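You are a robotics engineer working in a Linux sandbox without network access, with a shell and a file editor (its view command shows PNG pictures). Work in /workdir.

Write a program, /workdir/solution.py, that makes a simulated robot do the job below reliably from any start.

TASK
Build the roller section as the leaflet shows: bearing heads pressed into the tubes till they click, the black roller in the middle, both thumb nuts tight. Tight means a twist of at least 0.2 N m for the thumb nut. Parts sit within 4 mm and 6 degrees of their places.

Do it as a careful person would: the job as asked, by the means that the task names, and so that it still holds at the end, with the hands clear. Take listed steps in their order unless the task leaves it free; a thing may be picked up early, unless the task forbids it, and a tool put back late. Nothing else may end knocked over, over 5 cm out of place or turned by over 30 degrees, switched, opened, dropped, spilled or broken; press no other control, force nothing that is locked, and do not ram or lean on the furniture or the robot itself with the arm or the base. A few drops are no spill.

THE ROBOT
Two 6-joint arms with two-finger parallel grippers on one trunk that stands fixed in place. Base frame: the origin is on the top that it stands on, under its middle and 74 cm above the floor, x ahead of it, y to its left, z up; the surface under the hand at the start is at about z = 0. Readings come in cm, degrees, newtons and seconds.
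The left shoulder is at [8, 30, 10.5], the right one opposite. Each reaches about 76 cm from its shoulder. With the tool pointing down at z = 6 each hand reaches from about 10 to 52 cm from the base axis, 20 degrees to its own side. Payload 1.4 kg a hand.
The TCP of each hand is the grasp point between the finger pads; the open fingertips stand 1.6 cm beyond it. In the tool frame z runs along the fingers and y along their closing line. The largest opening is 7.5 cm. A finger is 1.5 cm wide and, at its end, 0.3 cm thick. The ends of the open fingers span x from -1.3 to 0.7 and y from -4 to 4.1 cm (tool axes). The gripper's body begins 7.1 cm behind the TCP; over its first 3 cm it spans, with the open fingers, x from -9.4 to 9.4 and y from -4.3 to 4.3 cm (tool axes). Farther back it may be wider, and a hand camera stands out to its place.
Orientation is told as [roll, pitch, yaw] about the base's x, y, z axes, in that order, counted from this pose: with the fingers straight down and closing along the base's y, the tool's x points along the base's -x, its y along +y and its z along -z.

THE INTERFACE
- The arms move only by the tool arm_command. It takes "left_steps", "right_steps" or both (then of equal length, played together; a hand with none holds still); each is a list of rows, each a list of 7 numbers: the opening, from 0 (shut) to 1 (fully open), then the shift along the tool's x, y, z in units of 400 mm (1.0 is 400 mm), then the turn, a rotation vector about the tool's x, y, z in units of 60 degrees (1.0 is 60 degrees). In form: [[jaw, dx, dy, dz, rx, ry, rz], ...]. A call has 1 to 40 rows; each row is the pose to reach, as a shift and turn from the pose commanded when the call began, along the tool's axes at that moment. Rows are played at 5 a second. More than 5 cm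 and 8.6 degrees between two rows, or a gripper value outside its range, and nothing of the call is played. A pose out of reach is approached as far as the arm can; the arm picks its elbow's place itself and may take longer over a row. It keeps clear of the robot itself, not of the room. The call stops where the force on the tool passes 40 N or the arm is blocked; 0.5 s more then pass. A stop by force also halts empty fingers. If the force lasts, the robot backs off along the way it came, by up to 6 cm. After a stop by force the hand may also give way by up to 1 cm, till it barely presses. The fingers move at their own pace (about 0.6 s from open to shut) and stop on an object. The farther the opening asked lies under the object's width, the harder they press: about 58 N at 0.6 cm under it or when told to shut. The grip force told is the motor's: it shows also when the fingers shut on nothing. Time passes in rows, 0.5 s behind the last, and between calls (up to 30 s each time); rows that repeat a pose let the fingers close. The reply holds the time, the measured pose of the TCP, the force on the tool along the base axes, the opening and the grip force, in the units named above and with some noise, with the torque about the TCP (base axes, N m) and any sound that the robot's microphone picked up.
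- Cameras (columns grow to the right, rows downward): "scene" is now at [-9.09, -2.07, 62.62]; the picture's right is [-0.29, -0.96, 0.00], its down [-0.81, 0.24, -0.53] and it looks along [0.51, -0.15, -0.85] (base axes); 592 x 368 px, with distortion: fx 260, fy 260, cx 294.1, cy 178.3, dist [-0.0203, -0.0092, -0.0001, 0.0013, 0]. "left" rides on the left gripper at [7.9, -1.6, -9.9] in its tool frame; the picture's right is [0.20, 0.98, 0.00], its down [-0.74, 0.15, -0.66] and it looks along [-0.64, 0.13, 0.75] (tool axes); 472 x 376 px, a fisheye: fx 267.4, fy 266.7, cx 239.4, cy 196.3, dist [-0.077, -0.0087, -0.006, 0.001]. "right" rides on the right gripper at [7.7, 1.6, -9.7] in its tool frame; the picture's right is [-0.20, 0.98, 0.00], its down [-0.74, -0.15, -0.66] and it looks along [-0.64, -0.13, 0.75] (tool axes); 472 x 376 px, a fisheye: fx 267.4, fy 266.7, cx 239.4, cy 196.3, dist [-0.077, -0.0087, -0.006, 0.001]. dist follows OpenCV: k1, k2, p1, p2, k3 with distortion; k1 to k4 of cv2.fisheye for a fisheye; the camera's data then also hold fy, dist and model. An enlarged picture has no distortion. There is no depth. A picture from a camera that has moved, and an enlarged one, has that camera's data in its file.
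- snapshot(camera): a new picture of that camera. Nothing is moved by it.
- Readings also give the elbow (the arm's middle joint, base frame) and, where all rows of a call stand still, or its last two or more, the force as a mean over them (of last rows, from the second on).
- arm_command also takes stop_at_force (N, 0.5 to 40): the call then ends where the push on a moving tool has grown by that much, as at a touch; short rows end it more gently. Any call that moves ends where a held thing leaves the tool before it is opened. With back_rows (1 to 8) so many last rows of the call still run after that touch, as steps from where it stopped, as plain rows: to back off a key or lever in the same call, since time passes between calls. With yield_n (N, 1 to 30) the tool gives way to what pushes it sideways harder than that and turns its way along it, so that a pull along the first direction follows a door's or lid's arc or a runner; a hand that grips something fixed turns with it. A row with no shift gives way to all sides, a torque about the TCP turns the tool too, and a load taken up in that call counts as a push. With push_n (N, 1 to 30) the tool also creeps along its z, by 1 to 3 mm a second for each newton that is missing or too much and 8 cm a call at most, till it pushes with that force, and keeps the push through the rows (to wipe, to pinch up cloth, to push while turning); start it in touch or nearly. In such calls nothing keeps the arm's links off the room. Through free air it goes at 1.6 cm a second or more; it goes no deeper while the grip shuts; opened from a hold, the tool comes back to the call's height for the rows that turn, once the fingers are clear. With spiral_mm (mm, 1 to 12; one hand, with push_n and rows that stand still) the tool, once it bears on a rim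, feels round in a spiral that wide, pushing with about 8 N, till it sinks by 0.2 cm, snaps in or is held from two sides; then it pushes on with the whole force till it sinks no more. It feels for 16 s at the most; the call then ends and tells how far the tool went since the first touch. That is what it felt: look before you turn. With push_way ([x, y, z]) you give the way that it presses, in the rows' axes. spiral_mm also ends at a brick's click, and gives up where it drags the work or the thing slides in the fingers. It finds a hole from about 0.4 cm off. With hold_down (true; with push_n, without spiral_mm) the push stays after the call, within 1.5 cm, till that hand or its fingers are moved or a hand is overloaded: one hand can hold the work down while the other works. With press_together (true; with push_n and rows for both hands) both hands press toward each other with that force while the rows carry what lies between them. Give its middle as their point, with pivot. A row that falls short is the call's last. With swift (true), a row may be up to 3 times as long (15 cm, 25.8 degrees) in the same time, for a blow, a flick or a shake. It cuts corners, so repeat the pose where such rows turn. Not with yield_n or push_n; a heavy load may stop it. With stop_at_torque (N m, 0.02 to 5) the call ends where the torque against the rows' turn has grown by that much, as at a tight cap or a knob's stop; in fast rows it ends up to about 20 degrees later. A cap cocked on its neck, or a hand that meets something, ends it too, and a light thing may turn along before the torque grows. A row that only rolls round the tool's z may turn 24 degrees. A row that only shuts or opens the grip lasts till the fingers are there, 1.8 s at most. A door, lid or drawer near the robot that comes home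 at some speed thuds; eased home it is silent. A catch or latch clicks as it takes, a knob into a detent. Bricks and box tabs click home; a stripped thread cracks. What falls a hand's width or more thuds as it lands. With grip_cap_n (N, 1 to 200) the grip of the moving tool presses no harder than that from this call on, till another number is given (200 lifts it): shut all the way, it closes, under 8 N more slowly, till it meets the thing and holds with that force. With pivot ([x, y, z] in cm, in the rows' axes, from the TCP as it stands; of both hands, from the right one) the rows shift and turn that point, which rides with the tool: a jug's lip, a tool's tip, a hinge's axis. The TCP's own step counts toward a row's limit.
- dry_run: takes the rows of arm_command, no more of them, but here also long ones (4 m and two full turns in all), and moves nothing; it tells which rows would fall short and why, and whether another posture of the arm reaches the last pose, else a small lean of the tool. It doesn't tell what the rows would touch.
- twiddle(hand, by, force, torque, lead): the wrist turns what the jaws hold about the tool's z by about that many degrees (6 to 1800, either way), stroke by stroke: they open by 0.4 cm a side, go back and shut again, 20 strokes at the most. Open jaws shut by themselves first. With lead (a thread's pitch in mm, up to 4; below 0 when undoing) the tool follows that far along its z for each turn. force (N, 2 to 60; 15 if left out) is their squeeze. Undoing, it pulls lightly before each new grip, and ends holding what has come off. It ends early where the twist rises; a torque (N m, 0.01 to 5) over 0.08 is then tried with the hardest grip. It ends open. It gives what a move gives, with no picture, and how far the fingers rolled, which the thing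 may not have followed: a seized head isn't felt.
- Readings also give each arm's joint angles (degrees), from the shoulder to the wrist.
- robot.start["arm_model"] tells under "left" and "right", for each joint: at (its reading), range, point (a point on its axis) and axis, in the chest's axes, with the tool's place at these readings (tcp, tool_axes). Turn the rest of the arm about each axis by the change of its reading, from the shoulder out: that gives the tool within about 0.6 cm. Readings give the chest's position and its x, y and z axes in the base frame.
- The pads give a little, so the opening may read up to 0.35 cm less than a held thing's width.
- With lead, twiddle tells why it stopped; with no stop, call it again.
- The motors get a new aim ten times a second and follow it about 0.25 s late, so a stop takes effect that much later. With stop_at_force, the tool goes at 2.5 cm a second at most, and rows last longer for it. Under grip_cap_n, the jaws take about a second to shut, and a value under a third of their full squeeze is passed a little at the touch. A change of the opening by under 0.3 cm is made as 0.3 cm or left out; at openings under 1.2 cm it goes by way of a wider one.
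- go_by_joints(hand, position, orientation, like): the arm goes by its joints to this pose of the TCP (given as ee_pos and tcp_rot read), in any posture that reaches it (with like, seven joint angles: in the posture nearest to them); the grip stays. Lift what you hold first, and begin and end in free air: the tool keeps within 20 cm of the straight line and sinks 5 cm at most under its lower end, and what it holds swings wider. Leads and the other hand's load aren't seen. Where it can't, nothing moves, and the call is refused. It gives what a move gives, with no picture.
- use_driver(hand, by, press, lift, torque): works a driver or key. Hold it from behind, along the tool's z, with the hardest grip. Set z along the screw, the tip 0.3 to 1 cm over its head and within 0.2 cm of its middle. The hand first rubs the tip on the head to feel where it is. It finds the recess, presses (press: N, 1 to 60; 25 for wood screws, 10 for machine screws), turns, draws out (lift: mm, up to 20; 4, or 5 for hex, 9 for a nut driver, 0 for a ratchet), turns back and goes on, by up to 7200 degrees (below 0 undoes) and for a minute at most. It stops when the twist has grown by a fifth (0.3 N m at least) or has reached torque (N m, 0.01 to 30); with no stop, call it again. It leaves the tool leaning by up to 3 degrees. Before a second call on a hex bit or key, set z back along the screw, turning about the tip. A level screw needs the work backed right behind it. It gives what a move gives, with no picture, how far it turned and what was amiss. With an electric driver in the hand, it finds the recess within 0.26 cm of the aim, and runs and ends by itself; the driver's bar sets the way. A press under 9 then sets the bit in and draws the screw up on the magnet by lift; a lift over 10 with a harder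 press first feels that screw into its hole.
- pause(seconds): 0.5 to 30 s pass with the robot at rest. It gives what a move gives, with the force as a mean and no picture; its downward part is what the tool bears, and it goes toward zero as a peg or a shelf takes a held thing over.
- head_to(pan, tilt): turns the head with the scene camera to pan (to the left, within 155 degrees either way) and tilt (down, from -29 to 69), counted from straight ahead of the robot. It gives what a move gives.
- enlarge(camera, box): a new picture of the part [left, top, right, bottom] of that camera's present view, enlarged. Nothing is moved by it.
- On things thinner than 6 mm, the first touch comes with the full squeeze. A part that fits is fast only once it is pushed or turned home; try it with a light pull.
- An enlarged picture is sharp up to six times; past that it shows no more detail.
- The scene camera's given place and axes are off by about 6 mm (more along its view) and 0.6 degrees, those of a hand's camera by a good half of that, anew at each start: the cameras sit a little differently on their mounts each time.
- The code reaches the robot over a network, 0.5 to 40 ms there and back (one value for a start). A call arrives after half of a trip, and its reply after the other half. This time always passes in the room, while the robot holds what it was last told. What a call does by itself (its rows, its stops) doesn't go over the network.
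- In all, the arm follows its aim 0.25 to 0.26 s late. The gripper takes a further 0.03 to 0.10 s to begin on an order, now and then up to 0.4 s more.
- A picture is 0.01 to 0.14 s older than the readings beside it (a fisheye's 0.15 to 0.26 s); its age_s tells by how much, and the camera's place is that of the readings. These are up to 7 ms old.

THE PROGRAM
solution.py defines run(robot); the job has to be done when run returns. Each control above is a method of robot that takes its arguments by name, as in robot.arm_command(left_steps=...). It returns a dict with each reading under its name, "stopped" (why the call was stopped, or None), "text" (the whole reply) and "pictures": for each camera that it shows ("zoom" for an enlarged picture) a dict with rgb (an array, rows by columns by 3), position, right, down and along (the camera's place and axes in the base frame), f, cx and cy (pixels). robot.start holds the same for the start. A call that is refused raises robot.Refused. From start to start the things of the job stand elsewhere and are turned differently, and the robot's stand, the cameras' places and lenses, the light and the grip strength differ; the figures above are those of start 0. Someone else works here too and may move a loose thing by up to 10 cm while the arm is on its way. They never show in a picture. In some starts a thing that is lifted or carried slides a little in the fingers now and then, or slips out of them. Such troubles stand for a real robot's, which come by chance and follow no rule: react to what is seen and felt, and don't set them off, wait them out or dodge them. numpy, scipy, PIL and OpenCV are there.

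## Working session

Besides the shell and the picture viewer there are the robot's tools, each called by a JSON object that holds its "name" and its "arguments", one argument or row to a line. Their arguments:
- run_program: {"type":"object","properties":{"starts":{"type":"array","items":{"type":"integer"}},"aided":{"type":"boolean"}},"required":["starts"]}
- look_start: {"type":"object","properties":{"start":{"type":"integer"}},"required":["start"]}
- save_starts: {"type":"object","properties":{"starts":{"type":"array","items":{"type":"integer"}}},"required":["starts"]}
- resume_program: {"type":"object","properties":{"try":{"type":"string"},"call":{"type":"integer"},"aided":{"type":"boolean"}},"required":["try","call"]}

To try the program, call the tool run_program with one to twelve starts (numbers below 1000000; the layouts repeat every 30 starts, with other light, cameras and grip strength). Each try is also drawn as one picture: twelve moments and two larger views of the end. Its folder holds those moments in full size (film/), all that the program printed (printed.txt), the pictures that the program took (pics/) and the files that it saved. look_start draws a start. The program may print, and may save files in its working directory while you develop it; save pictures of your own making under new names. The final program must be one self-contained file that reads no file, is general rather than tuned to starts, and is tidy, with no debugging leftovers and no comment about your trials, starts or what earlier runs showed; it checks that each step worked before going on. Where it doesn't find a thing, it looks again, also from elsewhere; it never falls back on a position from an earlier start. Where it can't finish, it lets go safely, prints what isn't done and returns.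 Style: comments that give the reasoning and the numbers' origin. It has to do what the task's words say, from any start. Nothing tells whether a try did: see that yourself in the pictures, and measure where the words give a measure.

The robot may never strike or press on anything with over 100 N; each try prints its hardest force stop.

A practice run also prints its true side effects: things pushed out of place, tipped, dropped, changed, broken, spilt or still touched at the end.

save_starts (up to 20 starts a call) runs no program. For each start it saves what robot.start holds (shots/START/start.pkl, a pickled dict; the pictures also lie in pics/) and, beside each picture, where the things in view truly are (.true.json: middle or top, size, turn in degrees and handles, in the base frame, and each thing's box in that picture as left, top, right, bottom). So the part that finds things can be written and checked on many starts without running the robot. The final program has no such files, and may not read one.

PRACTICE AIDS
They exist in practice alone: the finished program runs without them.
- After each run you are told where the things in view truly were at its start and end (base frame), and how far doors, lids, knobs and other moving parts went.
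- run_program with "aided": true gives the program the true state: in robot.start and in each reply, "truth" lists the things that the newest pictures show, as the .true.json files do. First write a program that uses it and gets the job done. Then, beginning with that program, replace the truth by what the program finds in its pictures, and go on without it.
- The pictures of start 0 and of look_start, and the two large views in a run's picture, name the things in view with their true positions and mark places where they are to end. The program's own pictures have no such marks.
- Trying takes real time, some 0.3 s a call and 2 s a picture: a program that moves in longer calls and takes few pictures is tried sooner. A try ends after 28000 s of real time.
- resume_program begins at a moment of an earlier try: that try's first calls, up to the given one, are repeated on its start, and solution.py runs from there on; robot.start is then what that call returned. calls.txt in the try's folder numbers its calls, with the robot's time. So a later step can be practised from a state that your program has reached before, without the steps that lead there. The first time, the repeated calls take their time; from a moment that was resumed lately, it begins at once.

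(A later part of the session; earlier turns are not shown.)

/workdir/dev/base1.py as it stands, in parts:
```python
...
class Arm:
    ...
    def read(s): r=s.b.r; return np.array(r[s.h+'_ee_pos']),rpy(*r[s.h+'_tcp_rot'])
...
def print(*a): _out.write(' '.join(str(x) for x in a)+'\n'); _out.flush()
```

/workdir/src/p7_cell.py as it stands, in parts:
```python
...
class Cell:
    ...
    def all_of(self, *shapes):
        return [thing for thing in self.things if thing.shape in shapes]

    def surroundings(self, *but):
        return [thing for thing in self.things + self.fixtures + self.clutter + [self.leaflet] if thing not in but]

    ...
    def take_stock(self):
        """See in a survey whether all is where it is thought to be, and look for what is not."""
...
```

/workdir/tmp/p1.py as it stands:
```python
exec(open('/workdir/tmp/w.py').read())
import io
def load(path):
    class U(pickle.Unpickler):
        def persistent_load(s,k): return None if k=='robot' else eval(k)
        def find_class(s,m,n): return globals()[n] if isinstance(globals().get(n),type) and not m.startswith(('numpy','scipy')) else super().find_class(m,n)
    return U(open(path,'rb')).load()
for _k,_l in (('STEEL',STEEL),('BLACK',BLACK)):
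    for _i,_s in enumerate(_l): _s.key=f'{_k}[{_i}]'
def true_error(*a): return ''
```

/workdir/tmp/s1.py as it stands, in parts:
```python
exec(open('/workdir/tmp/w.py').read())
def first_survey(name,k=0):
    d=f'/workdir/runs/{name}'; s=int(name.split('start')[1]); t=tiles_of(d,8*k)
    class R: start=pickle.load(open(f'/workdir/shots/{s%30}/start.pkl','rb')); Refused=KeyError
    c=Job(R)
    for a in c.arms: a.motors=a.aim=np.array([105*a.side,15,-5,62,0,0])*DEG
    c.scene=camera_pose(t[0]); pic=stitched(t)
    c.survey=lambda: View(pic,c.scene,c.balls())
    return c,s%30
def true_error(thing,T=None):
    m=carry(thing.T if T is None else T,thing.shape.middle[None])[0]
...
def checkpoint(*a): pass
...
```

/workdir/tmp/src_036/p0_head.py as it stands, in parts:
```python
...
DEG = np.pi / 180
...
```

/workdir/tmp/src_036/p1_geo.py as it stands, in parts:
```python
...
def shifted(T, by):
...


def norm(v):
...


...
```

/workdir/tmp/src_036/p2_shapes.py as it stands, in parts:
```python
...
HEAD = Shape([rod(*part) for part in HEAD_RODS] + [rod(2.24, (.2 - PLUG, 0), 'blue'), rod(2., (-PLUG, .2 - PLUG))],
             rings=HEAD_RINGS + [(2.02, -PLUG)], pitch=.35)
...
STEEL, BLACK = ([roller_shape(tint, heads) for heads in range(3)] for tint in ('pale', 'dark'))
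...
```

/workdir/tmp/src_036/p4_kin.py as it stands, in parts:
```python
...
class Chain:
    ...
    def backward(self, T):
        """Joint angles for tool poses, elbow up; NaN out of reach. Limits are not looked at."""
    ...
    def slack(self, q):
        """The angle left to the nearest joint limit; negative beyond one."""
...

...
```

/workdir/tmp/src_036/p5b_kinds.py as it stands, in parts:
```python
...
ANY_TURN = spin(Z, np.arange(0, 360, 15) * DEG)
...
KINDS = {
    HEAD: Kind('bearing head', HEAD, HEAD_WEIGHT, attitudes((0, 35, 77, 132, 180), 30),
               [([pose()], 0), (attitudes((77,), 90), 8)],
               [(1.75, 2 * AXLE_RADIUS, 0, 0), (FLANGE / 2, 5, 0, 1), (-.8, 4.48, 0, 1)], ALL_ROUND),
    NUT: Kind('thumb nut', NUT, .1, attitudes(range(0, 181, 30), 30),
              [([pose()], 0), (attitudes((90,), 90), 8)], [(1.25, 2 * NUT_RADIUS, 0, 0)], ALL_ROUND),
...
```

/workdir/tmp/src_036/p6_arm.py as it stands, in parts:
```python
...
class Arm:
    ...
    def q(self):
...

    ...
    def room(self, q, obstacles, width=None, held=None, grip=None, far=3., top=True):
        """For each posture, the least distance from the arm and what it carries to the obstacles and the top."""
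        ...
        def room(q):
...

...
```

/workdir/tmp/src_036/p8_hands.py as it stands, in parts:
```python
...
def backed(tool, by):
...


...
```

View /workdir/tmp/m.png

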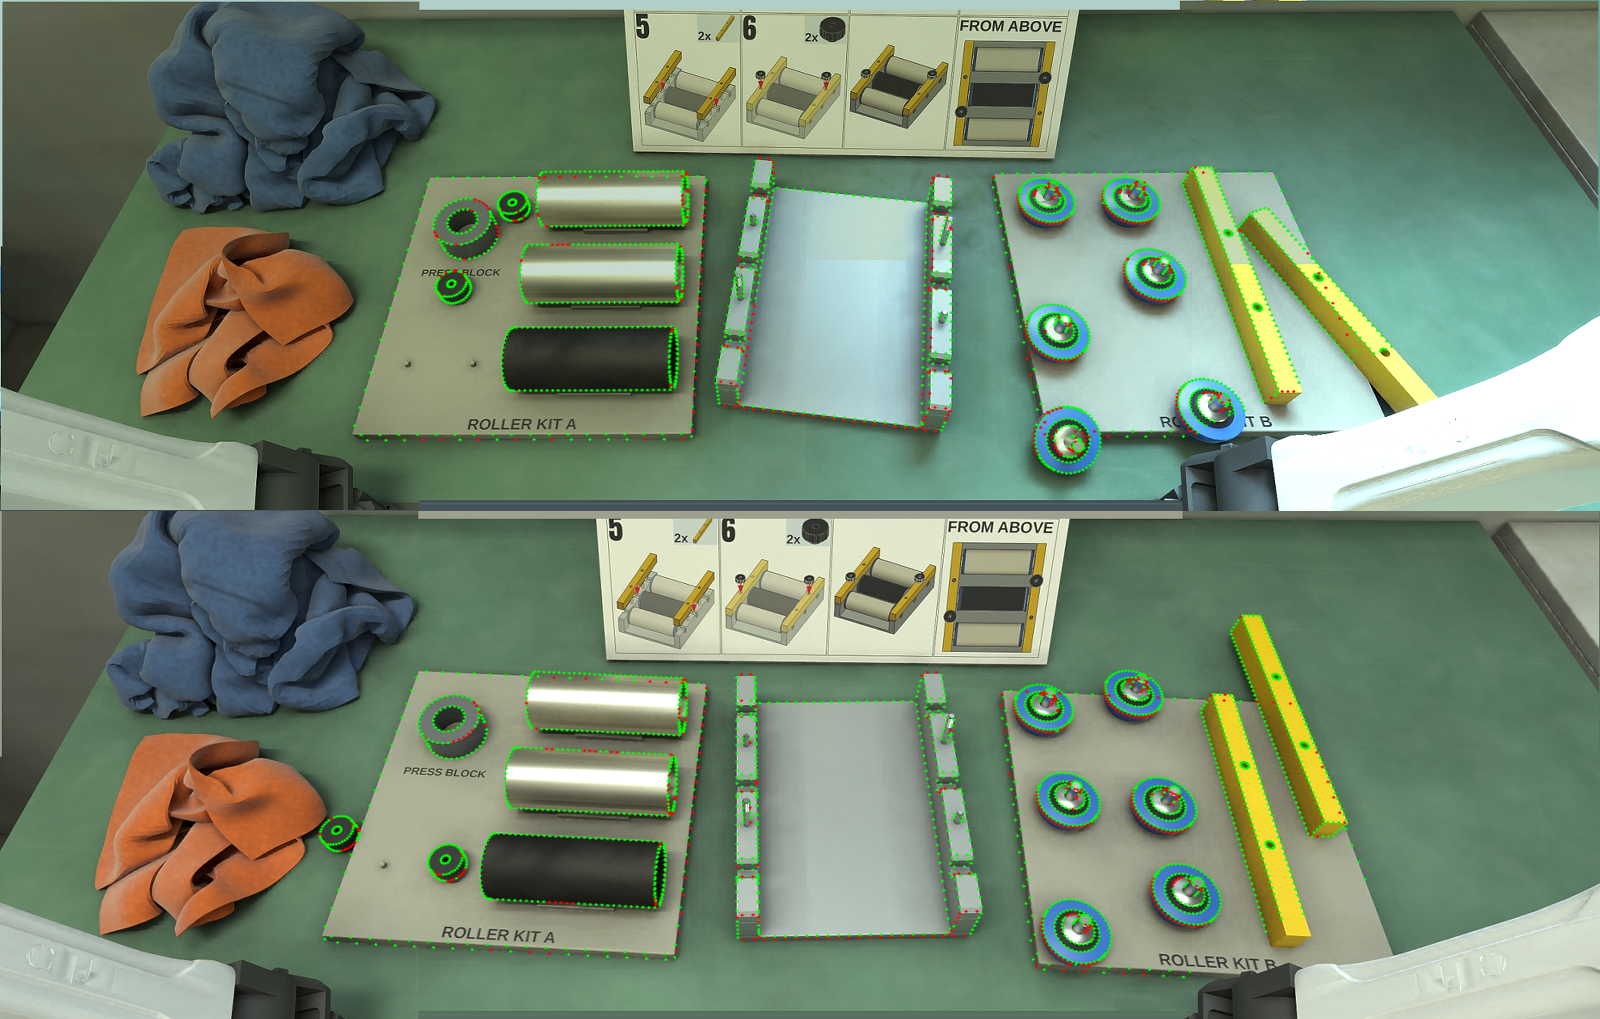

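```bash
cd /workdir; cat > tmp/s4.py <<'EOF'
import sys; sys.argv=['x']
exec(open('/workdir/tmp/s1.py').read())
import io
def note(*a): pass
for _k,_l in (('STEEL',STEEL),('BLACK',BLACK)):
    for _i,_s in enumerate(_l): _s.key=f'{_k}[{_i}]'
for _k in ('FRAME','HEAD','GUIDE','NUT','BOARD','BLOCK','STUD_END','LEAFLET','LEAFLET_FOOT'): globals()[_k].key=_k
class _P(pickle.Pickler):
    def persistent_id(s,o):
        if isinstance(o,Shape) and hasattr(o,'key'): return o.key
for n in ('037_start23','037_start29'):
    c,S=first_survey(n); c.take_stock(); del c.survey; c.robot=None; c.reply={k:v for k,v in c.reply.items() if k!='pictures'}
    _P(open(f'/workdir/tmp/c{S}.pkl','wb')).dump(c)
EOF
OMP_NUM_THREADS=1 python tmp/s4.py; cat > tmp/s5.py <<'EOF'
exec(open('/workdir/tmp/p1.py').read())
c=load('/workdir/tmp/c23.pkl'); h=min(c.all_of(HEAD),key=lambda t:norm(t.T[:2,3]-(15.8,-34)))
G=KINDS[HEAD].grasps
for a in c.arms:
    tools=(h.T@ANY_TURN)[:,None]@G.poses; q=a.true.backward(tools); r,k=np.nonzero(a.true.slack(q)>0)
    print(a.hand,len(r))
    for i,j in zip(r,k):
        Q=q[i,j][None]; T=tools[i,j]; w=G.widths[j]+1.2
        qb=a.true.backward(backed(T,5)[None]); qa=a.true.backward(shifted(T,3*Z)[None])
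        ro=a.room(Q,c.surroundings(h,*c.fixtures),w,far=5,top=False)[0]
        if ro<0: continue
        print(Q[0]/DEG,'w',G.widths[j],'z',T[:3,2],'slack',(np.array([a.true.slack(x)[0] for x in (Q,qb,qa)])/DEG).round(),'others %.1f'%ro,'fix %.1f'%a.room(Q,c.fixtures,w,far=5,top=False)[0],'self/top %.1f'%a.room(Q,[],w,far=5)[0])
EOF
OMP_NUM_THREADS=1 python tmp/s5.py; grep -l dry_run dev/*.py tmp/*.py; ls dev; grep -h "as far as the arm can\|clear of" runs/*/out.txt | cut -c1-330 | sort | uniq | head -20
```

```text
left 225
[-76.91  58.47 -44.47  29.61 -20.83  19.3 ] w 1.0 z [-0.19 -0.74 -0.64] slack [44. 58. 35.] others 1.5 fix 3.2 self/top 3.4
[-76.8   57.65 -43.37  29.36 -20.91  19.38] w 1.0 z [-0.19 -0.74 -0.64] slack [45. 58. 36.] others 1.7 fix 3.3 self/top 3.6
[-75.68  50.5  -22.57   5.67 -24.85  16.12] w 1.0 z [-0.22 -0.84 -0.5 ] slack [63. 61. 61.] others 0.6 fix 3.8 self/top 0.8
[-75.54  49.82 -21.68   5.5  -24.96  16.2 ] w 1.0 z [-0.22 -0.84 -0.5 ] slack [63. 61. 62.] others 0.9 fix 3.9 self/top 1.0
[-73.64  49.27  -0.68 -36.77 -30.74   6.56] w 1.0 z [-0.25 -0.95 -0.18] slack [51. 46. 56.] others 0.0 fix 3.0 self/top -4.1
[-73.47  48.74   0.21 -37.11 -30.91   6.6 ] w 1.0 z [-0.25 -0.95 -0.18] slack [51. 46. 56.] others 0.1 fix 3.1 self/top -4.1
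[-77.26  61.49 -45.17  27.19 -20.57  19.04] w 5.0 z [-0.19 -0.74 -0.64] slack [43. 58. 36.] others 0.1 fix 1.4 self/top 1.2
[-79.67  54.15 -35.64  21.94  -7.59   7.04] w 1.0 z [ 0.01 -0.77 -0.64] slack [52. 66. 46.] others 0.4 fix 1.4 self/top 3.4
[-79.63  53.35 -34.61  21.71  -7.63   7.07] w 1.0 z [ 0.01 -0.77 -0.64] slack [53. 67. 47.] others 0.7 fix 1.4 self/top 3.5
[-82.62  53.87 -35.01  21.31   6.13  -4.55] w 1.0 z [ 0.2  -0.74 -0.64] slack [53. 67. 47.] others 0.8 fix -2.2 self/top 3.3
[-82.66  53.07 -33.98  21.08   6.16  -4.58] w 1.0 z [ 0.2  -0.74 -0.64] slack [54. 68. 48.] others 1.1 fix -2.0 self/top 3.5
[-82.96  47.11 -15.38  -1.58   7.12  -3.59] w 1.0 z [ 0.23 -0.84 -0.5 ] slack [71. 80. 69.] others 0.0 fix -2.3 self/top 0.8
[-83.    46.39 -14.44  -1.79   7.15  -3.61] w 1.0 z [ 0.23 -0.84 -0.5 ] slack [72. 80. 70.] others 0.2 fix -2.4 self/top 0.9
[-82.5   57.18 -36.13  19.11   6.04  -4.47] w 5.0 z [ 0.2  -0.74 -0.64] slack [52. 67. 47.] others 0.0 fix -2.1 self/top 1.1
[-85.44  57.42 -42.15  27.49  19.52 -16.63] w 1.0 z [ 0.39 -0.66 -0.64] slack [46. 60. 38.] others 2.3 fix -2.2 self/top 3.3
[-85.54  56.61 -41.08  27.25  19.6  -16.7 ] w 1.0 z [ 0.39 -0.66 -0.64] slack [47. 60. 39.] others 2.5 fix -2.0 self/top 3.5
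[-86.53  49.82 -20.9    3.74  23.01 -13.58] w 1.0 z [ 0.44 -0.75 -0.5 ] slack [65. 63. 63.] others 2.3 fix -4.8 self/top 0.7
[-86.66  49.13 -20.     3.56  23.12 -13.66] w 1.0 z [ 0.44 -0.75 -0.5 ] slack [65. 63. 64.] others 2.5 fix -4.6 self/top 0.9
[-87.36  48.11  -8.55 -17.48  25.76  -9.55] w 1.0 z [ 0.47 -0.81 -0.34] slack [62. 60. 62.] others 2.1 fix -3.6 self/top -1.9
[-87.51  47.48  -7.64 -17.73  25.9   -9.61] w 1.0 z [ 0.47 -0.81 -0.34] slack [62. 60. 62.] others 2.2 fix -3.7 self/top -1.8
[-87.66  46.85  -6.75 -17.98  26.04  -9.68] w 1.0 z [ 0.47 -0.81 -0.34] slack [62. 59. 62.] others 2.3 fix -3.8 self/top -1.7
[-87.77  50.69  -2.45 -37.21  27.4   -4.7 ] w 1.0 z [ 0.49 -0.85 -0.17] slack [51. 45. 55.] others 1.2 fix -3.1 self/top -4.4
[-87.96  50.05  -1.34 -37.65  27.58  -4.74] w 1.0 z [ 0.49 -0.85 -0.17] slack [50. 45. 55.] others 1.2 fix -3.1 self/top -4.3
[-88.14  49.41  -0.26 -38.08  27.76  -4.78] w 1.0 z [ 0.49 -0.85 -0.17] slack [50. 45. 55.] others 1.2 fix -3.1 self/top -4.2
[-88.3   48.87   0.66 -38.45  27.92  -4.82] w 1.0 z [ 0.49 -0.85 -0.17] slack [50. 44. 54.] others 1.0 fix -3.1 self/top -4.2
[-88.47  48.33   1.57 -38.8   28.08  -4.85] w 1.0 z [ 0.49 -0.85 -0.17] slack [49. 44. 54.] others 0.8 fix -3.2 self/top -4.1
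[-85.08  60.5  -42.94  25.12  19.26 -16.37] w 5.0 z [ 0.39 -0.66 -0.64] slack [45. 60. 38.] others 0.1 fix -4.4 self/top 1.1
[-86.1   53.33 -22.48   1.71  22.64 -13.33] w 5.0 z [ 0.44 -0.75 -0.5 ] slack [65. 63. 62.] others 0.3 fix -3.9 self/top -1.3
[-87.01  51.26  -9.9  -19.35  25.44  -9.41] w 5.0 z [ 0.47 -0.81 -0.34] slack [63. 60. 63.] others 0.5 fix -3.6 self/top -3.7
[-87.81  70.66 -69.07  47.07  31.72 -30.4 ] w 1.0 z [ 0.55 -0.54 -0.64] slack [  19.   40. -516.] others 2.3 fix -2.2 self/top 3.3
[-87.97  68.95 -66.12  45.89  31.83 -30.54] w 1.0 z [ 0.55 -0.54 -0.64] slack [  22.   41. -516.] others 2.5 fix -2.2 self/top 3.5
[-89.49  56.38 -34.48  16.82  37.66 -25.7 ] w 1.0 z [ 0.62 -0.61 -0.5 ] slack [50. 48. 48.] others 2.3 fix -4.8 self/top 0.7
[-89.69  55.74 -33.64  16.72  37.81 -25.85] w 1.0 z [ 0.62 -0.61 -0.5 ] slack [50. 48. 49.] others 2.5 fix -4.6 self/top 0.9
[-90.76  53.4  -19.91  -6.29  42.52 -18.78] w 1.0 z [ 0.67 -0.66 -0.34] slack [45. 42. 45.] others 2.2 fix -3.5 self/top -1.9
[-90.98  52.83 -19.11  -6.44  42.72 -18.92] w 1.0 z [ 0.67 -0.66 -0.34] slack [45. 42. 45.] others 2.3 fix -3.6 self/top -1.8
[-91.19  52.27 -18.33  -6.56  42.91 -19.05] w 1.0 z [ 0.67 -0.66 -0.34] slack [45. 42. 45.] others 2.4 fix -3.7 self/top -1.7
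[-91.38  55.3  -12.49 -28.91  45.58  -9.67] w 1.0 z [ 0.7  -0.7  -0.17] slack [42. 38. 42.] others 1.8 fix -3.8 self/top -4.4
[-91.65  54.73 -11.53 -29.23  45.85  -9.77] w 1.0 z [ 0.7  -0.7  -0.17] slack [42. 38. 42.] others 1.7 fix -3.9 self/top -4.3
[-91.92  54.17 -10.59 -29.54  46.11  -9.86] w 1.0 z [ 0.7  -0.7  -0.17] slack [42. 38. 42.] others 1.6 fix -4.1 self/top -4.3
[-92.16  53.69  -9.79 -29.79  46.34  -9.95] w 1.0 z [ 0.7  -0.7  -0.17] slack [42. 38. 42.] others 1.5 fix -4.2 self/top -4.2
[-92.4   53.21  -9.01 -30.04  46.57 -10.03] w 1.0 z [ 0.7  -0.7  -0.17] slack [41. 37. 41.] others 1.4 fix -4.2 self/top -4.2
[-92.16  59.55  -8.56 -51.47  47.15   0.69] w 1.0 z [ 0.71 -0.71  0.01] slack [37. 30. 40.] others 1.0 fix -4.2 self/top -6.4
[-92.44  59.12  -7.62 -51.97  47.44   0.69] w 1.0 z [ 0.71 -0.71  0.01] slack [36. 30. 40.] others 1.0 fix -4.4 self/top -6.4
[-92.73  58.69  -6.69 -52.47  47.72   0.7 ] w 1.0 z [ 0.71 -0.71  0.01] slack [36. 29. 40.] others 0.8 fix -4.5 self/top -6.4
[-92.98  58.33  -5.91 -52.89  47.97   0.7 ] w 1.0 z [ 0.71 -0.71  0.01] slack [35. 29. 39.] others 0.7 fix -4.7 self/top -6.4
[-93.22  57.97  -5.15 -53.3   48.22   0.7 ] w 1.0 z [ 0.71 -0.71  0.01] slack [35. 28. 39.] others 0.6 fix -4.8 self/top -6.4
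[-87.27  72.59 -67.8   43.61  31.36 -29.93] w 5.0 z [ 0.55 -0.54 -0.64] slack [  20.   42. -516.] others 0.1 fix -4.4 self/top 1.1
[-88.85  59.41 -35.41  14.41  37.16 -25.19] w 5.0 z [ 0.62 -0.61 -0.5 ] slack [51. 48. 48.] others 0.3 fix -4.0 self/top -1.4
[-90.24  56.19 -20.81  -8.41  42.07 -18.46] w 5.0 z [ 0.67 -0.66 -0.34] slack [46. 43. 46.] others 0.5 fix -3.6 self/top -3.7
[-91.36  57.22 -12.19 -31.13  45.57  -9.67] w 5.0 z [ 0.7  -0.7  -0.17] slack [42. 38. 42.] others 0.7 fix -3.8 self/top -6.0
[-93.09  64.38 -43.77  17.68  57.21 -33.3 ] w 1.0 z [ 0.82 -0.47 -0.34] slack [31. 27. 31.] others 2.2 fix -4.7 self/top -1.9
[-93.35  63.89 -43.11  17.75  57.41 -33.59] w 1.0 z [ 0.82 -0.47 -0.34] slack [31. 27. 31.] others 2.3 fix -4.9 self/top -1.8
[-93.61  63.42 -42.48  17.84  57.61 -33.89] w 1.0 z [ 0.82 -0.47 -0.34] slack [30. 27. 30.] others 2.4 fix -5.0 self/top -1.7
[-93.83  63.15 -30.19 -11.94  62.27 -18.52] w 1.0 z [ 0.85 -0.49 -0.17] slack [26. 21. 26.] others 2.2 fix -5.1 self/top -4.4
[-94.14  62.66 -29.44 -12.    62.57 -18.77] w 1.0 z [ 0.85 -0.49 -0.17] slack [25. 21. 25.] others 2.3 fix -5.2 self/top -4.3
[-94.46  62.19 -28.7  -12.03  62.86 -19.02] w 1.0 z [ 0.85 -0.49 -0.17] slack [25. 21. 25.] others 2.3 fix -5.4 self/top -4.3
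[-94.73  61.8  -28.1  -12.05  63.12 -19.24] w 1.0 z [ 0.85 -0.49 -0.17] slack [25. 21. 25.] others 2.4 fix -5.6 self/top -4.2
[-95.01  61.41 -27.51 -12.05  63.37 -19.47] w 1.0 z [ 0.85 -0.49 -0.17] slack [25. 20. 25.] others 2.4 fix -5.7 self/top -4.2
[-94.74  67.26 -24.64 -43.55  64.73   1.09] w 1.0 z [ 0.87 -0.5   0.01] slack [23. 18. 23.] others 2.5 fix -5.1 self/top -6.4
[-95.06  66.91 -23.89 -43.96  65.06   1.11] w 1.0 z [ 0.87 -0.5   0.01] slack [23. 18. 23.] others 2.5 fix -5.3 self/top -6.4
[-95.39  66.56 -23.16 -44.36  65.38   1.12] w 1.0 z [ 0.87 -0.5   0.01] slack [23. 18. 23.] others 2.5 fix -5.5 self/top -6.4
[-95.67  66.28 -22.55 -44.7   65.66   1.13] w 1.0 z [ 0.87 -0.5   0.01] slack [22. 17. 22.] others 2.5 fix -5.7 self/top -6.4
[-95.96  66.   -21.95 -45.03  65.95   1.14] w 1.0 z [ 0.87 -0.5   0.01] slack [22. 17. 22.] others 2.5 fix -5.8 self/top -6.4
[-95.19  76.84 -29.97 -70.45  63.18  21.54] w 1.0 z [ 0.85 -0.49  0.18] slack [18.  7. 20.] others 1.9 fix -5.7 self/top -8.2
[-95.51  76.67 -29.34 -71.17  63.48  21.83] w 1.0 z [ 0.85 -0.49  0.18] slack [17.  7. 19.] others 1.9 fix -5.8 self/top -8.2
[-95.84  76.51 -28.72 -71.89  63.77  22.12] w 1.0 z [ 0.85 -0.49  0.18] slack [16.  6. 19.] others 2.0 fix -5.9 self/top -8.3
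[-96.12  76.38 -28.22 -72.5   64.03  22.38] w 1.0 z [ 0.85 -0.49  0.18] slack [15.  5. 18.] others 2.0 fix -6.0 self/top -8.4
[-96.4   76.26 -27.72 -73.11  64.28  22.65] w 1.0 z [ 0.85 -0.49  0.18] slack [15.  5. 17.] others 2.0 fix -6.1 self/top -8.4
[-92.49  66.44 -43.52  14.8   56.74 -32.61] w 5.0 z [ 0.82 -0.47 -0.34] slack [31. 28. 31.] others 0.4 fix -4.3 self/top -3.7
[-93.81  64.78 -29.65 -14.13  62.26 -18.51] w 5.0 z [ 0.85 -0.49 -0.17] slack [26. 21. 26.] others 0.6 fix -4.9 self/top -6.0
[-94.73  69.42 -25.11 -45.24  64.72   1.09] w 5.0 z [ 0.87 -0.5   0.01] slack [23. 18. 23.] others 0.9 fix -4.9 self/top -8.0
[-95.18  79.49 -31.58 -71.47  63.17  21.53] w 5.0 z [ 0.85 -0.49  0.18] slack [17.  6. 19.] others 0.3 fix -5.8 self/top -9.8
[-96.01  81.61 -53.88 -30.59  80.99   2.97] w 1.0 z [ 0.97 -0.26  0.01] slack [7. 2. 7.] others 2.5 fix -6.2 self/top -6.4
[-96.34  81.34 -53.29 -31.02  81.32   3.08] w 1.0 z [ 0.97 -0.26  0.01] slack [7. 2. 7.] others 2.5 fix -6.3 self/top -6.4
[-96.67  81.09 -52.74 -31.45  81.65   3.2 ] w 1.0 z [ 0.97 -0.26  0.01] slack [6. 2. 6.] others 2.5 fix -6.5 self/top -6.4
[-96.95  80.9  -52.3  -31.8   81.93   3.31] w 1.0 z [ 0.97 -0.26  0.01] slack [6. 1. 6.] others 2.5 fix -6.5 self/top -6.4
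[-97.24  80.71 -51.88 -32.16  82.22   3.43] w 1.0 z [ 0.97 -0.26  0.01] slack [6. 1. 6.] others 2.5 fix -6.6 self/top -6.4
[-95.99  83.91 -54.96 -31.81  80.98   2.97] w 5.0 z [ 0.97 -0.26  0.01] slack [7. 2. 7.] others 0.9 fix -6.3 self/top -8.0
right 775
[-10.08   5.55  38.65  74.95  -4.93  -8.8 ] w 1.0 z [-0.49  0.   -0.87] slack [13.  2.  6.] others 1.3 fix 4.5 self/top -2.0
[-10.02   5.54  37.98  75.64  -4.9   -8.74] w 1.0 z [-0.49  0.   -0.87] slack [12.  1.  5.] others 1.5 fix 4.6 self/top -1.9
[-11.31  -5.07  42.93  71.32  -3.74 -10.67] w 1.0 z [-0.33  0.   -0.94] slack [17.  5.  9.] others 2.4 fix 4.5 self/top -2.8
[-11.25  -5.13  42.28  72.03  -3.72 -10.62] w 1.0 z [-0.33  0.   -0.94] slack [16.  5.  8.] others 2.7 fix 4.6 self/top -2.7
[-13.09 -16.13  47.28  68.14  -2.13 -12.92] w 1.0 z [-0.17  0.   -0.99] slack [20.  8. 12.] others 2.5 fix 4.6 self/top -3.8
[-13.06 -16.23  46.65  68.88  -2.12 -12.88] w 1.0 z [-0.17  0.   -0.99] slack [19.  8. 12.] others 2.8 fix 4.6 self/top -3.7
[-15.76 -27.64  51.59  65.61   0.15 -15.75] w 1.0 z [ 0.01  0.   -1.  ] slack [22. 10. 15.] others 2.6 fix 4.6 self/top -4.7
[-15.76 -27.79  50.97  66.37   0.15 -15.75] w 1.0 z [ 0.01  0.   -1.  ] slack [22. 10. 14.] others 2.9 fix 4.6 self/top -4.6
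[-19.95 -39.56  55.74  63.97   3.57 -19.63] w 1.0 z [ 0.18  0.   -0.98] slack [24. 12. 17.] others 2.5 fix 4.3 self/top -5.1
[-20.04 -39.74  55.13  64.77   3.59 -19.72] w 1.0 z [ 0.18  0.   -0.98] slack [23. 11. 17.] others 2.8 fix 4.3 self/top -5.0
[-27.05 -51.58  59.57  63.63   9.17 -25.55] w 1.0 z [ 0.35  0.   -0.94] slack [24. 11. 19.] others 2.4 fix 3.9 self/top -4.6
[-27.36 -51.76  58.96  64.47   9.27 -25.86] w 1.0 z [ 0.35  0.   -0.94] slack [24. 11. 18.] others 2.7 fix 3.9 self/top -4.5
[-40.34 -62.5   62.85  65.51  19.18 -36.19] w 1.0 z [ 0.51  0.   -0.86] slack [22.  5. 18.] others 2.4 fix 2.7 self/top -3.3
[-41.28 -62.54  62.21  66.49  19.56 -37.1 ] w 1.0 z [ 0.51  0.   -0.86] slack [22.  4. 17.] others 2.6 fix 2.9 self/top -3.2
[-66.48 -67.09  65.07  73.22  36.53 -60.21] w 1.0 z [ 0.65  0.   -0.76] slack [ 15. -15.  11.] others 2.3 fix 0.1 self/top -4.0
[-68.88 -66.36  64.37  74.91  37.27 -63.07] w 1.0 z [ 0.65  0.   -0.76] slack [ 13. -16.   9.] others 2.6 fix -0.4 self/top -3.9
[-92.72 -59.78  72.72  80.37  50.39 -94.26] w 5.0 z [ 0.77  0.   -0.64] slack [  8. -30.   1.] others 0.1 fix -2.5 self/top -6.2
[ -1.84   3.74  40.53  74.18  -8.3  -14.7 ] w 1.0 z [-0.48 -0.13 -0.87] slack [14.  3.  6.] others 1.0 fix 4.2 self/top -1.8
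[ -1.73   3.72  39.87  74.88  -8.24 -14.6 ] w 1.0 z [-0.48 -0.13 -0.87] slack [13.  2.  6.] others 1.2 fix 4.3 self/top -1.7
[ -3.93  -6.86  44.45  70.94  -6.32 -17.88] w 1.0 z [-0.32 -0.09 -0.94] slack [17.  6.  9.] others 2.4 fix 4.2 self/top -2.3
[ -3.84  -6.92  43.8   71.66  -6.29 -17.79] w 1.0 z [-0.32 -0.09 -0.94] slack [16.  5.  9.] others 2.7 fix 4.3 self/top -2.2
[ -6.98 -17.74  48.35  68.21  -3.65 -21.68] w 1.0 z [-0.16 -0.04 -0.99] slack [20.  8. 12.] others 2.5 fix 4.3 self/top -2.6
[ -6.91 -17.84  47.72  68.95  -3.64 -21.62] w 1.0 z [-0.16 -0.04 -0.99] slack [19.  7. 12.] others 2.8 fix 4.3 self/top -2.5
[-11.5  -28.77  52.15  66.16   0.11 -26.5 ] w 1.0 z [ 0.01  0.   -1.  ] slack [22. 10. 15.] others 2.6 fix 4.3 self/top -2.7
[-11.51 -28.91  51.53  66.93   0.11 -26.5 ] w 1.0 z [ 0.01  0.   -1.  ] slack [21.  9. 14.] others 2.9 fix 4.3 self/top -2.6
[-18.48 -39.61  55.71  65.09   5.66 -33.05] w 1.0 z [ 0.18  0.05 -0.98] slack [23. 11. 16.] others 2.5 fix 4.0 self/top -2.4
[-18.63 -39.77  55.09  65.89   5.69 -33.2 ] w 1.0 z [ 0.18  0.05 -0.98] slack [22. 10. 15.] others 2.8 fix 4.0 self/top -2.3
[-29.64 -49.34  58.86  65.55  14.15 -42.79] w 1.0 z [ 0.34  0.09 -0.94] slack [22.  9. 16.] others 2.4 fix 3.6 self/top -2.3
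[-30.11 -49.45  58.23  66.4   14.27 -43.26] w 1.0 z [ 0.34  0.09 -0.94] slack [22.  8. 16.] others 2.7 fix 3.6 self/top -2.2
[-47.39 -55.55  61.36  68.86  26.64 -58.76] w 1.0 z [ 0.49  0.13 -0.86] slack [19.  1. 14.] others 2.4 fix 2.6 self/top -3.4
[-48.47 -55.44  60.71  69.93  26.93 -59.93] w 1.0 z [ 0.49  0.13 -0.86] slack [18.  0. 13.] others 2.6 fix 2.9 self/top -3.2
[-71.66 -53.35  63.11  77.29  40.37 -85.61] w 1.0 z [ 0.63  0.17 -0.76] slack [ 11. -11.   5.] others 2.3 fix 0.2 self/top -4.2
[-73.41 -52.69  62.46  78.76  40.44 -87.91] w 1.0 z [ 0.63  0.17 -0.76] slack [  9. -12.   3.] others 2.6 fix 0.5 self/top -4.2
[ -88.7   -42.78   70.3    78.39   48.55 -110.95] w 5.0 z [ 0.75  0.2  -0.64] slack [  7. -25.   1.] others 0.1 fix -2.5 self/top -4.2
[  8.55  11.42  39.86  76.25 -13.63 -16.71] w 1.0 z [-0.55 -0.32 -0.77] slack [12.  1.  4.] others 0.6 fix 3.9 self/top -1.2
[  8.73  11.43  39.19  76.94 -13.52 -16.57] w 1.0 z [-0.55 -0.32 -0.77] slack [11.  0.  4.] others 0.8 fix 4.1 self/top -1.1
[  6.46   1.01  43.26  73.16 -11.54 -20.65] w 1.0 z [-0.43 -0.25 -0.87] slack [15.  4.  7.] others 1.9 fix 3.9 self/top -1.3
[  6.63   0.98  42.61  73.87 -11.47 -20.5 ] w 1.0 z [-0.43 -0.25 -0.87] slack [14.  3.  7.] others 2.0 fix 4.1 self/top -1.2
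[  3.43  -9.58  46.64  70.5   -8.81 -25.17] w 1.0 z [-0.29 -0.17 -0.94] slack [18.  6. 10.] others 2.4 fix 4.0 self/top -1.2
[  3.57  -9.64  46.    71.23  -8.76 -25.03] w 1.0 z [-0.29 -0.17 -0.94] slack [17.  5.  9.] others 2.7 fix 4.1 self/top -1.1
[ -0.99 -20.17  49.91  68.39  -5.1  -30.6 ] w 1.0 z [-0.14 -0.09 -0.99] slack [20.  8. 12.] others 2.5 fix 4.0 self/top -0.9
[ -0.89 -20.27  49.27  69.14  -5.09 -30.51] w 1.0 z [-0.14 -0.09 -0.99] slack [19.  7. 11.] others 2.8 fix 4.1 self/top -0.9
< truncated lines 123-353 >
...99] slack [20.  8. 12.] others 2.5 fix 3.7 self/top 0.7
[-43.86 -20.28  49.37  69.16   5.49  30.71] w 1.0 z [-0.04  0.17 -0.99] slack [19.  7. 11.] others 2.8 fix 3.7 self/top 0.8
[-37.22 -30.45  53.01  67.08   0.3   37.79] w 1.0 z [ 0.01  0.   -1.  ] slack [21.  9. 14.] others 2.6 fix 3.6 self/top -0.4
[-37.23 -30.58  52.38  67.83   0.3   37.78] w 1.0 z [ 0.01  0.   -1.  ] slack [20.  8. 13.] others 2.9 fix 3.7 self/top -0.3
[-27.44 -39.65  55.67  66.79  -7.13  47.15] w 1.0 z [ 0.05 -0.17 -0.98] slack [21.  9. 14.] others 2.5 fix 3.6 self/top -1.4
[-27.25 -39.78  55.04  67.57  -7.15  47.34] w 1.0 z [ 0.05 -0.17 -0.98] slack [20.  8. 14.] others 2.8 fix 3.6 self/top -1.4
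[-13.1  -46.25  57.84  68.24 -17.44  60.42] w 1.0 z [ 0.1  -0.33 -0.94] slack [20.  6. 14.] others 2.4 fix 3.4 self/top -2.2
[-12.55 -46.3   57.2   69.1  -17.53  60.99] w 1.0 z [ 0.1  -0.33 -0.94] slack [19.  5. 13.] others 2.7 fix 3.5 self/top -2.2
[  5.89 -47.62  59.36  72.57 -29.61  79.51] w 1.0 z [ 0.14 -0.48 -0.87] slack [15. -1.  9.] others 2.4 fix 3.2 self/top -3.1
[  6.9  -47.44  58.72  73.6  -29.71  80.67] w 1.0 z [ 0.14 -0.48 -0.87] slack [14. -2.  8.] others 2.6 fix 3.3 self/top -3.0
[ 26.   -41.54  60.46  79.77 -39.31 104.28] w 1.0 z [ 0.17 -0.62 -0.76] slack [ 8. -9.  1.] others 2.2 fix 2.1 self/top -3.7
[ 27.27 -41.07  59.84  80.95 -39.1  105.9 ] w 1.0 z [ 0.17 -0.62 -0.76] slack [  7. -11.   0.] others 2.5 fix 2.2 self/top -3.6
[-37.16 -28.82  58.23  60.22   0.3   37.84] w 5.0 z [ 0.01  0.   -1.  ] slack [27. 15. 20.] others 0.0 fix 1.1 self/top -1.9
[ 21.64 -42.32  65.92  71.52 -39.83  98.67] w 5.0 z [ 0.17 -0.62 -0.76] slack [16. -5.  9.] others 0.0 fix 0.3 self/top -4.8
[-44.34  14.06  36.85  77.74  10.26  11.9 ] w 1.0 z [-0.32  0.56 -0.77] slack [10. -1.  3.] others 0.5 fix 3.7 self/top 1.1
[-44.47  14.09  36.16  78.42  10.18  11.8 ] w 1.0 z [-0.32  0.56 -0.77] slack [10. -1.  2.] others 0.7 fix 3.8 self/top 1.2
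[-42.91   3.77  40.66  74.16   8.74  14.75] w 1.0 z [-0.24  0.43 -0.87] slack [14.  3.  6.] others 2.0 fix 3.7 self/top 1.0
[-43.03   3.75  40.    74.85   8.69  14.64] w 1.0 z [-0.24  0.43 -0.87] slack [13.  2.  6.] others 2.2 fix 3.8 self/top 1.1
[-40.82  -6.85  44.55  70.94   6.76  18.  ] w 1.0 z [-0.16  0.3  -0.94] slack [17.  6.  9.] others 2.4 fix 3.8 self/top 0.9
[-40.93  -6.91  43.91  71.65   6.72  17.9 ] w 1.0 z [-0.16  0.3  -0.94] slack [16.  5.  9.] others 2.7 fix 3.8 self/top 1.0
[-37.77 -17.74  48.43  68.22   4.07  21.88] w 1.0 z [-0.08  0.15 -0.99] slack [20.  8. 12.] others 2.5 fix 3.8 self/top 0.9
[-37.84 -17.84  47.8   68.96   4.06  21.81] w 1.0 z [-0.08  0.15 -0.99] slack [19.  7. 11.] others 2.8 fix 3.8 self/top 0.9
[-33.22 -28.77  52.19  66.2    0.27  26.79] w 1.0 z [ 0.01  0.   -1.  ] slack [22. 10. 15.] others 2.6 fix 3.7 self/top 0.0
[-33.22 -28.91  51.57  66.96   0.27  26.78] w 1.0 z [ 0.01  0.   -1.  ] slack [21.  9. 14.] others 2.9 fix 3.7 self/top 0.1
[-26.18 -39.6   55.71  65.14  -5.32  33.45] w 1.0 z [ 0.09 -0.15 -0.98] slack [23. 11. 16.] others 2.5 fix 3.5 self/top -1.2
[-26.04 -39.76  55.09  65.93  -5.34  33.59] w 1.0 z [ 0.09 -0.15 -0.98] slack [22. 10. 15.] others 2.8 fix 3.5 self/top -1.2
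[-14.93 -49.28  58.82  65.6  -13.88  43.33] w 1.0 z [ 0.18 -0.3  -0.94] slack [22.  9. 16.] others 2.4 fix 3.3 self/top -2.2
[-14.47 -49.39  58.19  66.46 -14.    43.79] w 1.0 z [ 0.18 -0.3  -0.94] slack [22.  8. 16.] others 2.7 fix 3.3 self/top -2.2
[  2.91 -55.39  61.27  68.91 -26.44  59.44] w 1.0 z [ 0.26 -0.43 -0.86] slack [19.  1. 14.] others 2.4 fix 2.7 self/top -3.4
[  3.99 -55.27  60.63  69.97 -26.72  60.6 ] w 1.0 z [ 0.26 -0.43 -0.86] slack [18.  0. 13.] others 2.6 fix 3.0 self/top -3.3
[ 27.13 -53.08  62.99  77.26 -40.14  86.25] w 1.0 z [ 0.33 -0.56 -0.76] slack [ 11. -10.   5.] others 2.3 fix 0.3 self/top -4.2
[ 28.86 -52.44  62.34  78.72 -40.2   88.51] w 1.0 z [ 0.33 -0.56 -0.76] slack [  9. -11.   3.] others 2.5 fix 0.5 self/top -4.2
[-33.17 -27.05  57.35  59.32   0.27  26.84] w 5.0 z [ 0.01  0.   -1.  ] slack [28. 16. 21.] others 0.0 fix 1.5 self/top -0.6
[ 21.39 -55.27  68.76  68.89 -39.61  78.8 ] w 5.0 z [ 0.33 -0.56 -0.76] slack [16. -3. 13.] others 0.0 fix -2.0 self/top -4.6
[-35.51  15.78  34.62  78.86   6.31   7.12] w 1.0 z [-0.45  0.45 -0.77] slack [ 9. -2.  2.] others 0.2 fix 3.8 self/top 0.3
[-35.58  15.81  33.92  79.53   6.26   7.06] w 1.0 z [-0.45  0.45 -0.77] slack [ 8. -2.  1.] others 0.4 fix 3.9 self/top 0.4
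[-34.67   5.57  38.73  74.94   5.39   8.83] w 1.0 z [-0.35  0.35 -0.87] slack [13.  2.  6.] others 2.1 fix 3.8 self/top -0.0
[-34.74   5.56  38.06  75.62   5.36   8.77] w 1.0 z [-0.35  0.35 -0.87] slack [12.  1.  5.] others 2.3 fix 3.9 self/top 0.1
[-33.45  -5.06  42.99  71.31   4.19  10.78] w 1.0 z [-0.23  0.24 -0.94] slack [17.  5.  9.] others 2.4 fix 3.8 self/top -0.5
[-33.51  -5.12  42.34  72.03   4.17  10.72] w 1.0 z [-0.23  0.24 -0.94] slack [16.  5.  8.] others 2.7 fix 3.9 self/top -0.4
[-31.66 -16.13  47.32  68.15   2.56  13.11] w 1.0 z [-0.11  0.12 -0.99] slack [20.  8. 12.] others 2.5 fix 3.9 self/top -1.0
[-31.7  -16.23  46.69  68.89   2.55  13.06] w 1.0 z [-0.11  0.12 -0.99] slack [19.  8. 12.] others 2.8 fix 3.9 self/top -0.9
[-28.97 -27.65  51.61  65.63   0.25  16.04] w 1.0 z [ 0.01  0.   -1.  ] slack [22. 10. 15.] others 2.6 fix 3.8 self/top -1.3
[-28.97 -27.79  51.    66.39   0.25  16.03] w 1.0 z [ 0.01  0.   -1.  ] slack [22. 10. 14.] others 2.9 fix 3.8 self/top -1.2
[-24.72 -39.55  55.74  64.    -3.24  20.04] w 1.0 z [ 0.13 -0.12 -0.98] slack [24. 12. 17.] others 2.5 fix 3.6 self/top -1.4
[-24.64 -39.73  55.13  64.8   -3.25  20.12] w 1.0 z [ 0.13 -0.12 -0.98] slack [23. 11. 17.] others 2.8 fix 3.6 self/top -1.4
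[-17.51 -51.54  59.55  63.66  -8.93  26.12] w 1.0 z [ 0.25 -0.24 -0.94] slack [24. 11. 19.] others 2.4 fix 3.3 self/top -1.9
[-17.2  -51.72  58.93  64.5   -9.03  26.41] w 1.0 z [ 0.25 -0.24 -0.94] slack [23. 11. 18.] others 2.7 fix 3.3 self/top -2.0
[ -4.01 -62.36  62.79  65.56 -19.1   36.99] w 1.0 z [ 0.36 -0.35 -0.86] slack [22.  5. 18.] others 2.3 fix 2.7 self/top -3.3
[ -3.08 -62.4   62.15  66.54 -19.48  37.9 ] w 1.0 z [ 0.36 -0.35 -0.86] slack [21.  4. 17.] others 2.6 fix 2.9 self/top -3.1
[ 22.24 -66.73  64.99  73.27 -36.5   61.24] w 1.0 z [ 0.46 -0.45 -0.76] slack [ 15. -15.  10.] others 2.3 fix 0.3 self/top -4.0
[ 24.61 -66.01  64.29  74.95 -37.22  64.06] w 1.0 z [ 0.46 -0.45 -0.76] slack [ 13. -16.   9.] others 2.5 fix 0.5 self/top -3.9
[-28.93 -25.86  56.72  58.74   0.25  16.08] w 5.0 z [ 0.01  0.   -1.  ] slack [28. 16. 21.] others 0.0 fix 2.0 self/top -1.9
[ 14.91 -70.06  70.98  65.77 -33.89  52.85] w 5.0 z [ 0.46 -0.45 -0.76] slack [14. -6. 18.] others 0.0 fix -2.1 self/top -4.9
[ 48.23 -59.22  72.61  80.16 -50.23  95.06] w 5.0 z [ 0.55 -0.54 -0.64] slack [  8. -30.   2.] others 0.1 fix -4.5 self/top -5.7
[-26.74  16.63  33.47  79.45   2.27   2.35] w 1.0 z [-0.55  0.32 -0.77] slack [ 9. -2.  2.] others 0.3 fix 3.9 self/top -0.4
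[-26.77  16.67  32.76  80.12   2.26   2.33] w 1.0 z [-0.55  0.32 -0.77] slack [ 8. -3.  1.] others 0.6 fix 4.1 self/top -0.3
[-26.47   6.46  37.73  75.35   1.96   2.95] w 1.0 z [-0.43  0.25 -0.87] slack [13.  2.  5.] others 2.1 fix 3.9 self/top -1.0
[-26.5    6.46  37.05  76.04   1.95   2.93] w 1.0 z [-0.43  0.25 -0.87] slack [12.  1.  5.] others 2.4 fix 4.1 self/top -0.9
[-26.07  -4.17  42.18  71.53   1.56   3.62] w 1.0 z [-0.29  0.17 -0.94] slack [16.  5.  9.] others 2.4 fix 4.0 self/top -1.8
[-26.09  -4.22  41.53  72.24   1.55   3.6 ] w 1.0 z [-0.29  0.17 -0.94] slack [16.  5.  8.] others 2.7 fix 4.1 self/top -1.6
[-25.48 -15.32  46.75  68.13   1.     4.42] w 1.0 z [-0.14  0.09 -0.99] slack [20.  8. 12.] others 2.5 fix 4.0 self/top -2.6
[-25.5  -15.43  46.12  68.87   1.     4.4 ] w 1.0 z [-0.14  0.09 -0.99] slack [19.  8. 12.] others 2.8 fix 4.1 self/top -2.5
[-24.58 -27.08  51.31  65.35   0.21   5.43] w 1.0 z [ 0.01  0.   -1.  ] slack [23. 11. 15.] others 2.6 fix 4.0 self/top -3.5
[-24.59 -27.23  50.69  66.11   0.21   5.42] w 1.0 z [ 0.01  0.   -1.  ] slack [22. 10. 15.] others 2.9 fix 4.0 self/top -3.4
[-23.14 -39.53  55.76  63.42  -0.99   6.79] w 1.0 z [ 0.16 -0.09 -0.98] slack [25. 12. 18.] others 2.5 fix 3.7 self/top -4.1
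[-23.12 -39.72  55.15  64.21  -0.99   6.82] w 1.0 z [ 0.16 -0.09 -0.98] slack [24. 12. 17.] others 2.8 fix 3.8 self/top -4.1
[-20.62 -52.76  59.94  62.63  -3.03   8.9 ] w 1.0 z [ 0.3  -0.17 -0.94] slack [25. 13. 20.] others 2.4 fix 3.4 self/top -4.1
[-20.51 -52.97  59.33  63.46  -3.06   9.  ] w 1.0 z [ 0.3  -0.17 -0.94] slack [25. 12. 19.] others 2.7 fix 3.4 self/top -4.1
[-15.35 -66.71  63.67  63.42  -7.14  12.83] w 1.0 z [ 0.44 -0.25 -0.86] slack [21. 11. 20.] others 2.4 fix 2.7 self/top -3.5
[-14.95 -66.91  63.05  64.28  -7.34  13.18] w 1.0 z [ 0.44 -0.25 -0.86] slack [21. 10. 20.] others 2.6 fix 2.9 self/top -3.4
[  0.24 -80.09  66.59  67.1  -18.87  24.08] w 1.0 z [ 0.56 -0.32 -0.76] slack [  8. -25.  13.] others 2.3 fix 0.2 self/top -5.4
[  2.35 -79.96  65.91  68.26 -20.12  25.89] w 1.0 z [ 0.56 -0.32 -0.76] slack [  8. -28.  13.] others 2.5 fix 0.5 self/top -5.2
[ 40.9  -83.83  73.46  78.59 -46.65  61.54] w 5.0 z [ 0.67 -0.38 -0.64] slack [  4. -47.   8.] others 0.1 fix -4.5 self/top -6.2
[-18.28   6.46  37.7   75.36  -1.49  -2.92] w 1.0 z [-0.48  0.13 -0.87] slack [13.  2.  5.] others 1.3 fix 4.2 self/top -1.7
[-18.26   6.45  37.02  76.04  -1.48  -2.9 ] w 1.0 z [-0.48  0.13 -0.87] slack [12.  1.  5.] others 1.4 fix 4.3 self/top -1.6
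[-18.69  -4.17  42.16  71.53  -1.1   -3.52] w 1.0 z [-0.32  0.09 -0.94] slack [16.  5.  9.] others 2.4 fix 4.2 self/top -2.6
[-18.67  -4.23  41.51  72.24  -1.09  -3.5 ] w 1.0 z [-0.32  0.09 -0.94] slack [16.  5.  8.] others 2.7 fix 4.3 self/top -2.5
[-19.28 -15.32  46.73  68.13  -0.57  -4.23] w 1.0 z [-0.16  0.05 -0.99] slack [20.  8. 12.] others 2.5 fix 4.3 self/top -3.8
[-19.27 -15.43  46.1   68.86  -0.57  -4.22] w 1.0 z [-0.16  0.05 -0.99] slack [19.  8. 12.] others 2.8 fix 4.3 self/top -3.7
[-20.15 -27.08  51.3   65.34   0.18  -5.14] w 1.0 z [ 0.01  0.   -1.  ] slack [23. 11. 15.] others 2.6 fix 4.3 self/top -5.1
[-20.15 -27.23  50.69  66.11   0.18  -5.15] w 1.0 z [ 0.01  0.   -1.  ] slack [22. 10. 15.] others 2.9 fix 4.3 self/top -5.0
[-21.53 -39.53  55.76  63.41   1.32  -6.39] w 1.0 z [ 0.18 -0.04 -0.98] slack [25. 12. 18.] others 2.5 fix 4.0 self/top -6.6
[-21.56 -39.72  55.15  64.2    1.32  -6.42] w 1.0 z [ 0.18 -0.04 -0.98] slack [24. 12. 17.] others 2.8 fix 4.0 self/top -6.5
[-23.93 -52.77  59.95  62.62   3.24  -8.32] w 1.0 z [ 0.34 -0.09 -0.94] slack [25. 13. 20.] others 2.4 fix 3.6 self/top -6.9
[-24.04 -52.98  59.34  63.45   3.28  -8.43] w 1.0 z [ 0.34 -0.09 -0.94] slack [25. 12. 19.] others 2.7 fix 3.6 self/top -7.0
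[-28.9  -66.77  63.69  63.39   7.11 -11.97] w 1.0 z [ 0.49 -0.13 -0.86] slack [21. 11. 20.] others 2.4 fix 2.7 self/top -6.5
[-29.29 -66.97  63.07  64.26   7.3  -12.31] w 1.0 z [ 0.49 -0.13 -0.86] slack [21. 10. 20.] others 2.6 fix 2.9 self/top -6.4
[-43.67 -80.36  66.63  66.97  18.23 -22.51] w 1.0 z [ 0.63 -0.17 -0.76] slack [  8. -26.  12.] others 2.3 fix 0.2 self/top -5.8
[-45.74 -80.25  65.95  68.12  19.46 -24.27] w 1.0 z [ 0.63 -0.17 -0.76] slack [  8. -28.  13.] others 2.5 fix 0.5 self/top -5.6
[-83.93 -85.13  73.49  78.22  46.06 -58.79] w 5.0 z [ 0.75 -0.2  -0.64] slack [  3. -48.   8.] others 0.1 fix -3.5 self/top -6.3
dev/e1.py
base0.py
base1.py
cam.py
dbg.py
e1.py
e2.py
e3.py
e4.py
e5.py
e6.py
kin.py
x0.py
x1.py
x10.py
x11.py
x12.py
x2.py
x3.py
x4.py
x5.py
x6.py
x7.py
x8.py
x9.py
[187|346]   > arm_command left hand out of reach, approached as far as the arm can: row 6 (row 6: the arm would meet the robot's body; short by 0.5 cm and 1.0 degrees)
[191|351]   > arm_command left hand out of reach, approached as far as the arm can: row 1 (row 1: the arm would meet the robot's body; short by 0.8 cm and 2.0 degrees)
[540|960]   > arm_command right hand out of reach, approached as far as the arm can: row 14 (row 14: the arm would meet the robot's body; short by 0.8 cm and 2.0 degrees)
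[556|985]   > arm_command right hand out of reach, approached as far as the arm can: row 14 (row 14: the arm would meet the robot's body; short by 1.0 cm and 3.0 degrees)
[570|1004]   > arm_command right hand out of reach, approached as far as the arm can: row 14 (row 14: the arm would meet the robot's body; short by 0.8 cm and 2.0 degrees)
[584|1023]   > arm_command right hand out of reach, approached as far as the arm can: row 14 (row 14: the arm would meet the robot's body; short by 1.3 cm and 3.0 degrees)
[598|1043]   > arm_command right hand out of reach, approached as far as the arm can: row 14 (row 14: the arm would meet the robot's body; short by 0.7 cm and 2.0 degrees)
[612|1063]   > arm_command right hand out of reach, approached as far as the arm can: row 14 (row 14: the arm would meet the robot's body; short by 0.6 cm and 1.0 degrees)
[626|1083]   > arm_command right hand out of reach, approached as far as the arm can: row 14 (row 14: the arm would meet the robot's body; short by 1.3 cm and 3.0 degrees)
[640|1103]   > arm_command right hand out of reach, approached as far as the arm can: row 14 (row 14: the arm would meet the robot's body; short by 1.2 cm and 3.0 degrees)
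[654|1123]   > arm_command right hand out of reach, approached as far as the arm can: row 14 (row 14: the arm would meet the robot's body; short by 0.9 cm and 3.0 degrees)
[668|1142]   > arm_command right hand out of reach, approached as far as the arm can: row 13 (row 13: the arm would meet the robot's body; short by 0.6 cm and 1.0 degrees)
[724|1308]   > arm_command right hand out of reach, approached as far as the arm can: row 2 (row 2: the arm would meet the robot's body; short by 0.3 cm and 0.0 degrees)
[746|1346]   > arm_command right hand out of reach, approached as far as the arm can: row 2 (row 2: the arm would meet the robot's body; short by 0.5 cm and 0.0 degrees)
[766|1379]   > arm_command right hand out of reach, approached as far as the arm can: row 2 (row 2: the arm would meet the robot's body; short by 0.4 cm and 0.0 degrees)
[786|1413]   > arm_command right hand out of reach, approached as far as the arm can: row 2 (row 2: the arm would meet the robot's body; short by 0.4 cm and 0.0 degrees)
[806|1447]   > arm_command right hand out of reach, approached as far as the arm can: row 2 (row 2: the arm would meet the robot's body; short by 0.4 cm and 0.0 degrees)
[822|1574]   > arm_command right hand out of reach, approached as far as the arm can: row 1 (row 1: the arm would meet the other arm; short by 0.4 cm and 0.0 degrees)
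[824|1576]   > arm_command right hand out of reach, approached as far as the arm can: row 1 (row 1: the arm would meet the other arm; short by 0.4 cm and 1.0 degrees)
[826|1489]   > arm_command right hand out of reach, approached as far as the arm can: row 2 (row 2: the arm would meet the robot's body; short by 0.6 cm and 0.0 degrees)
```

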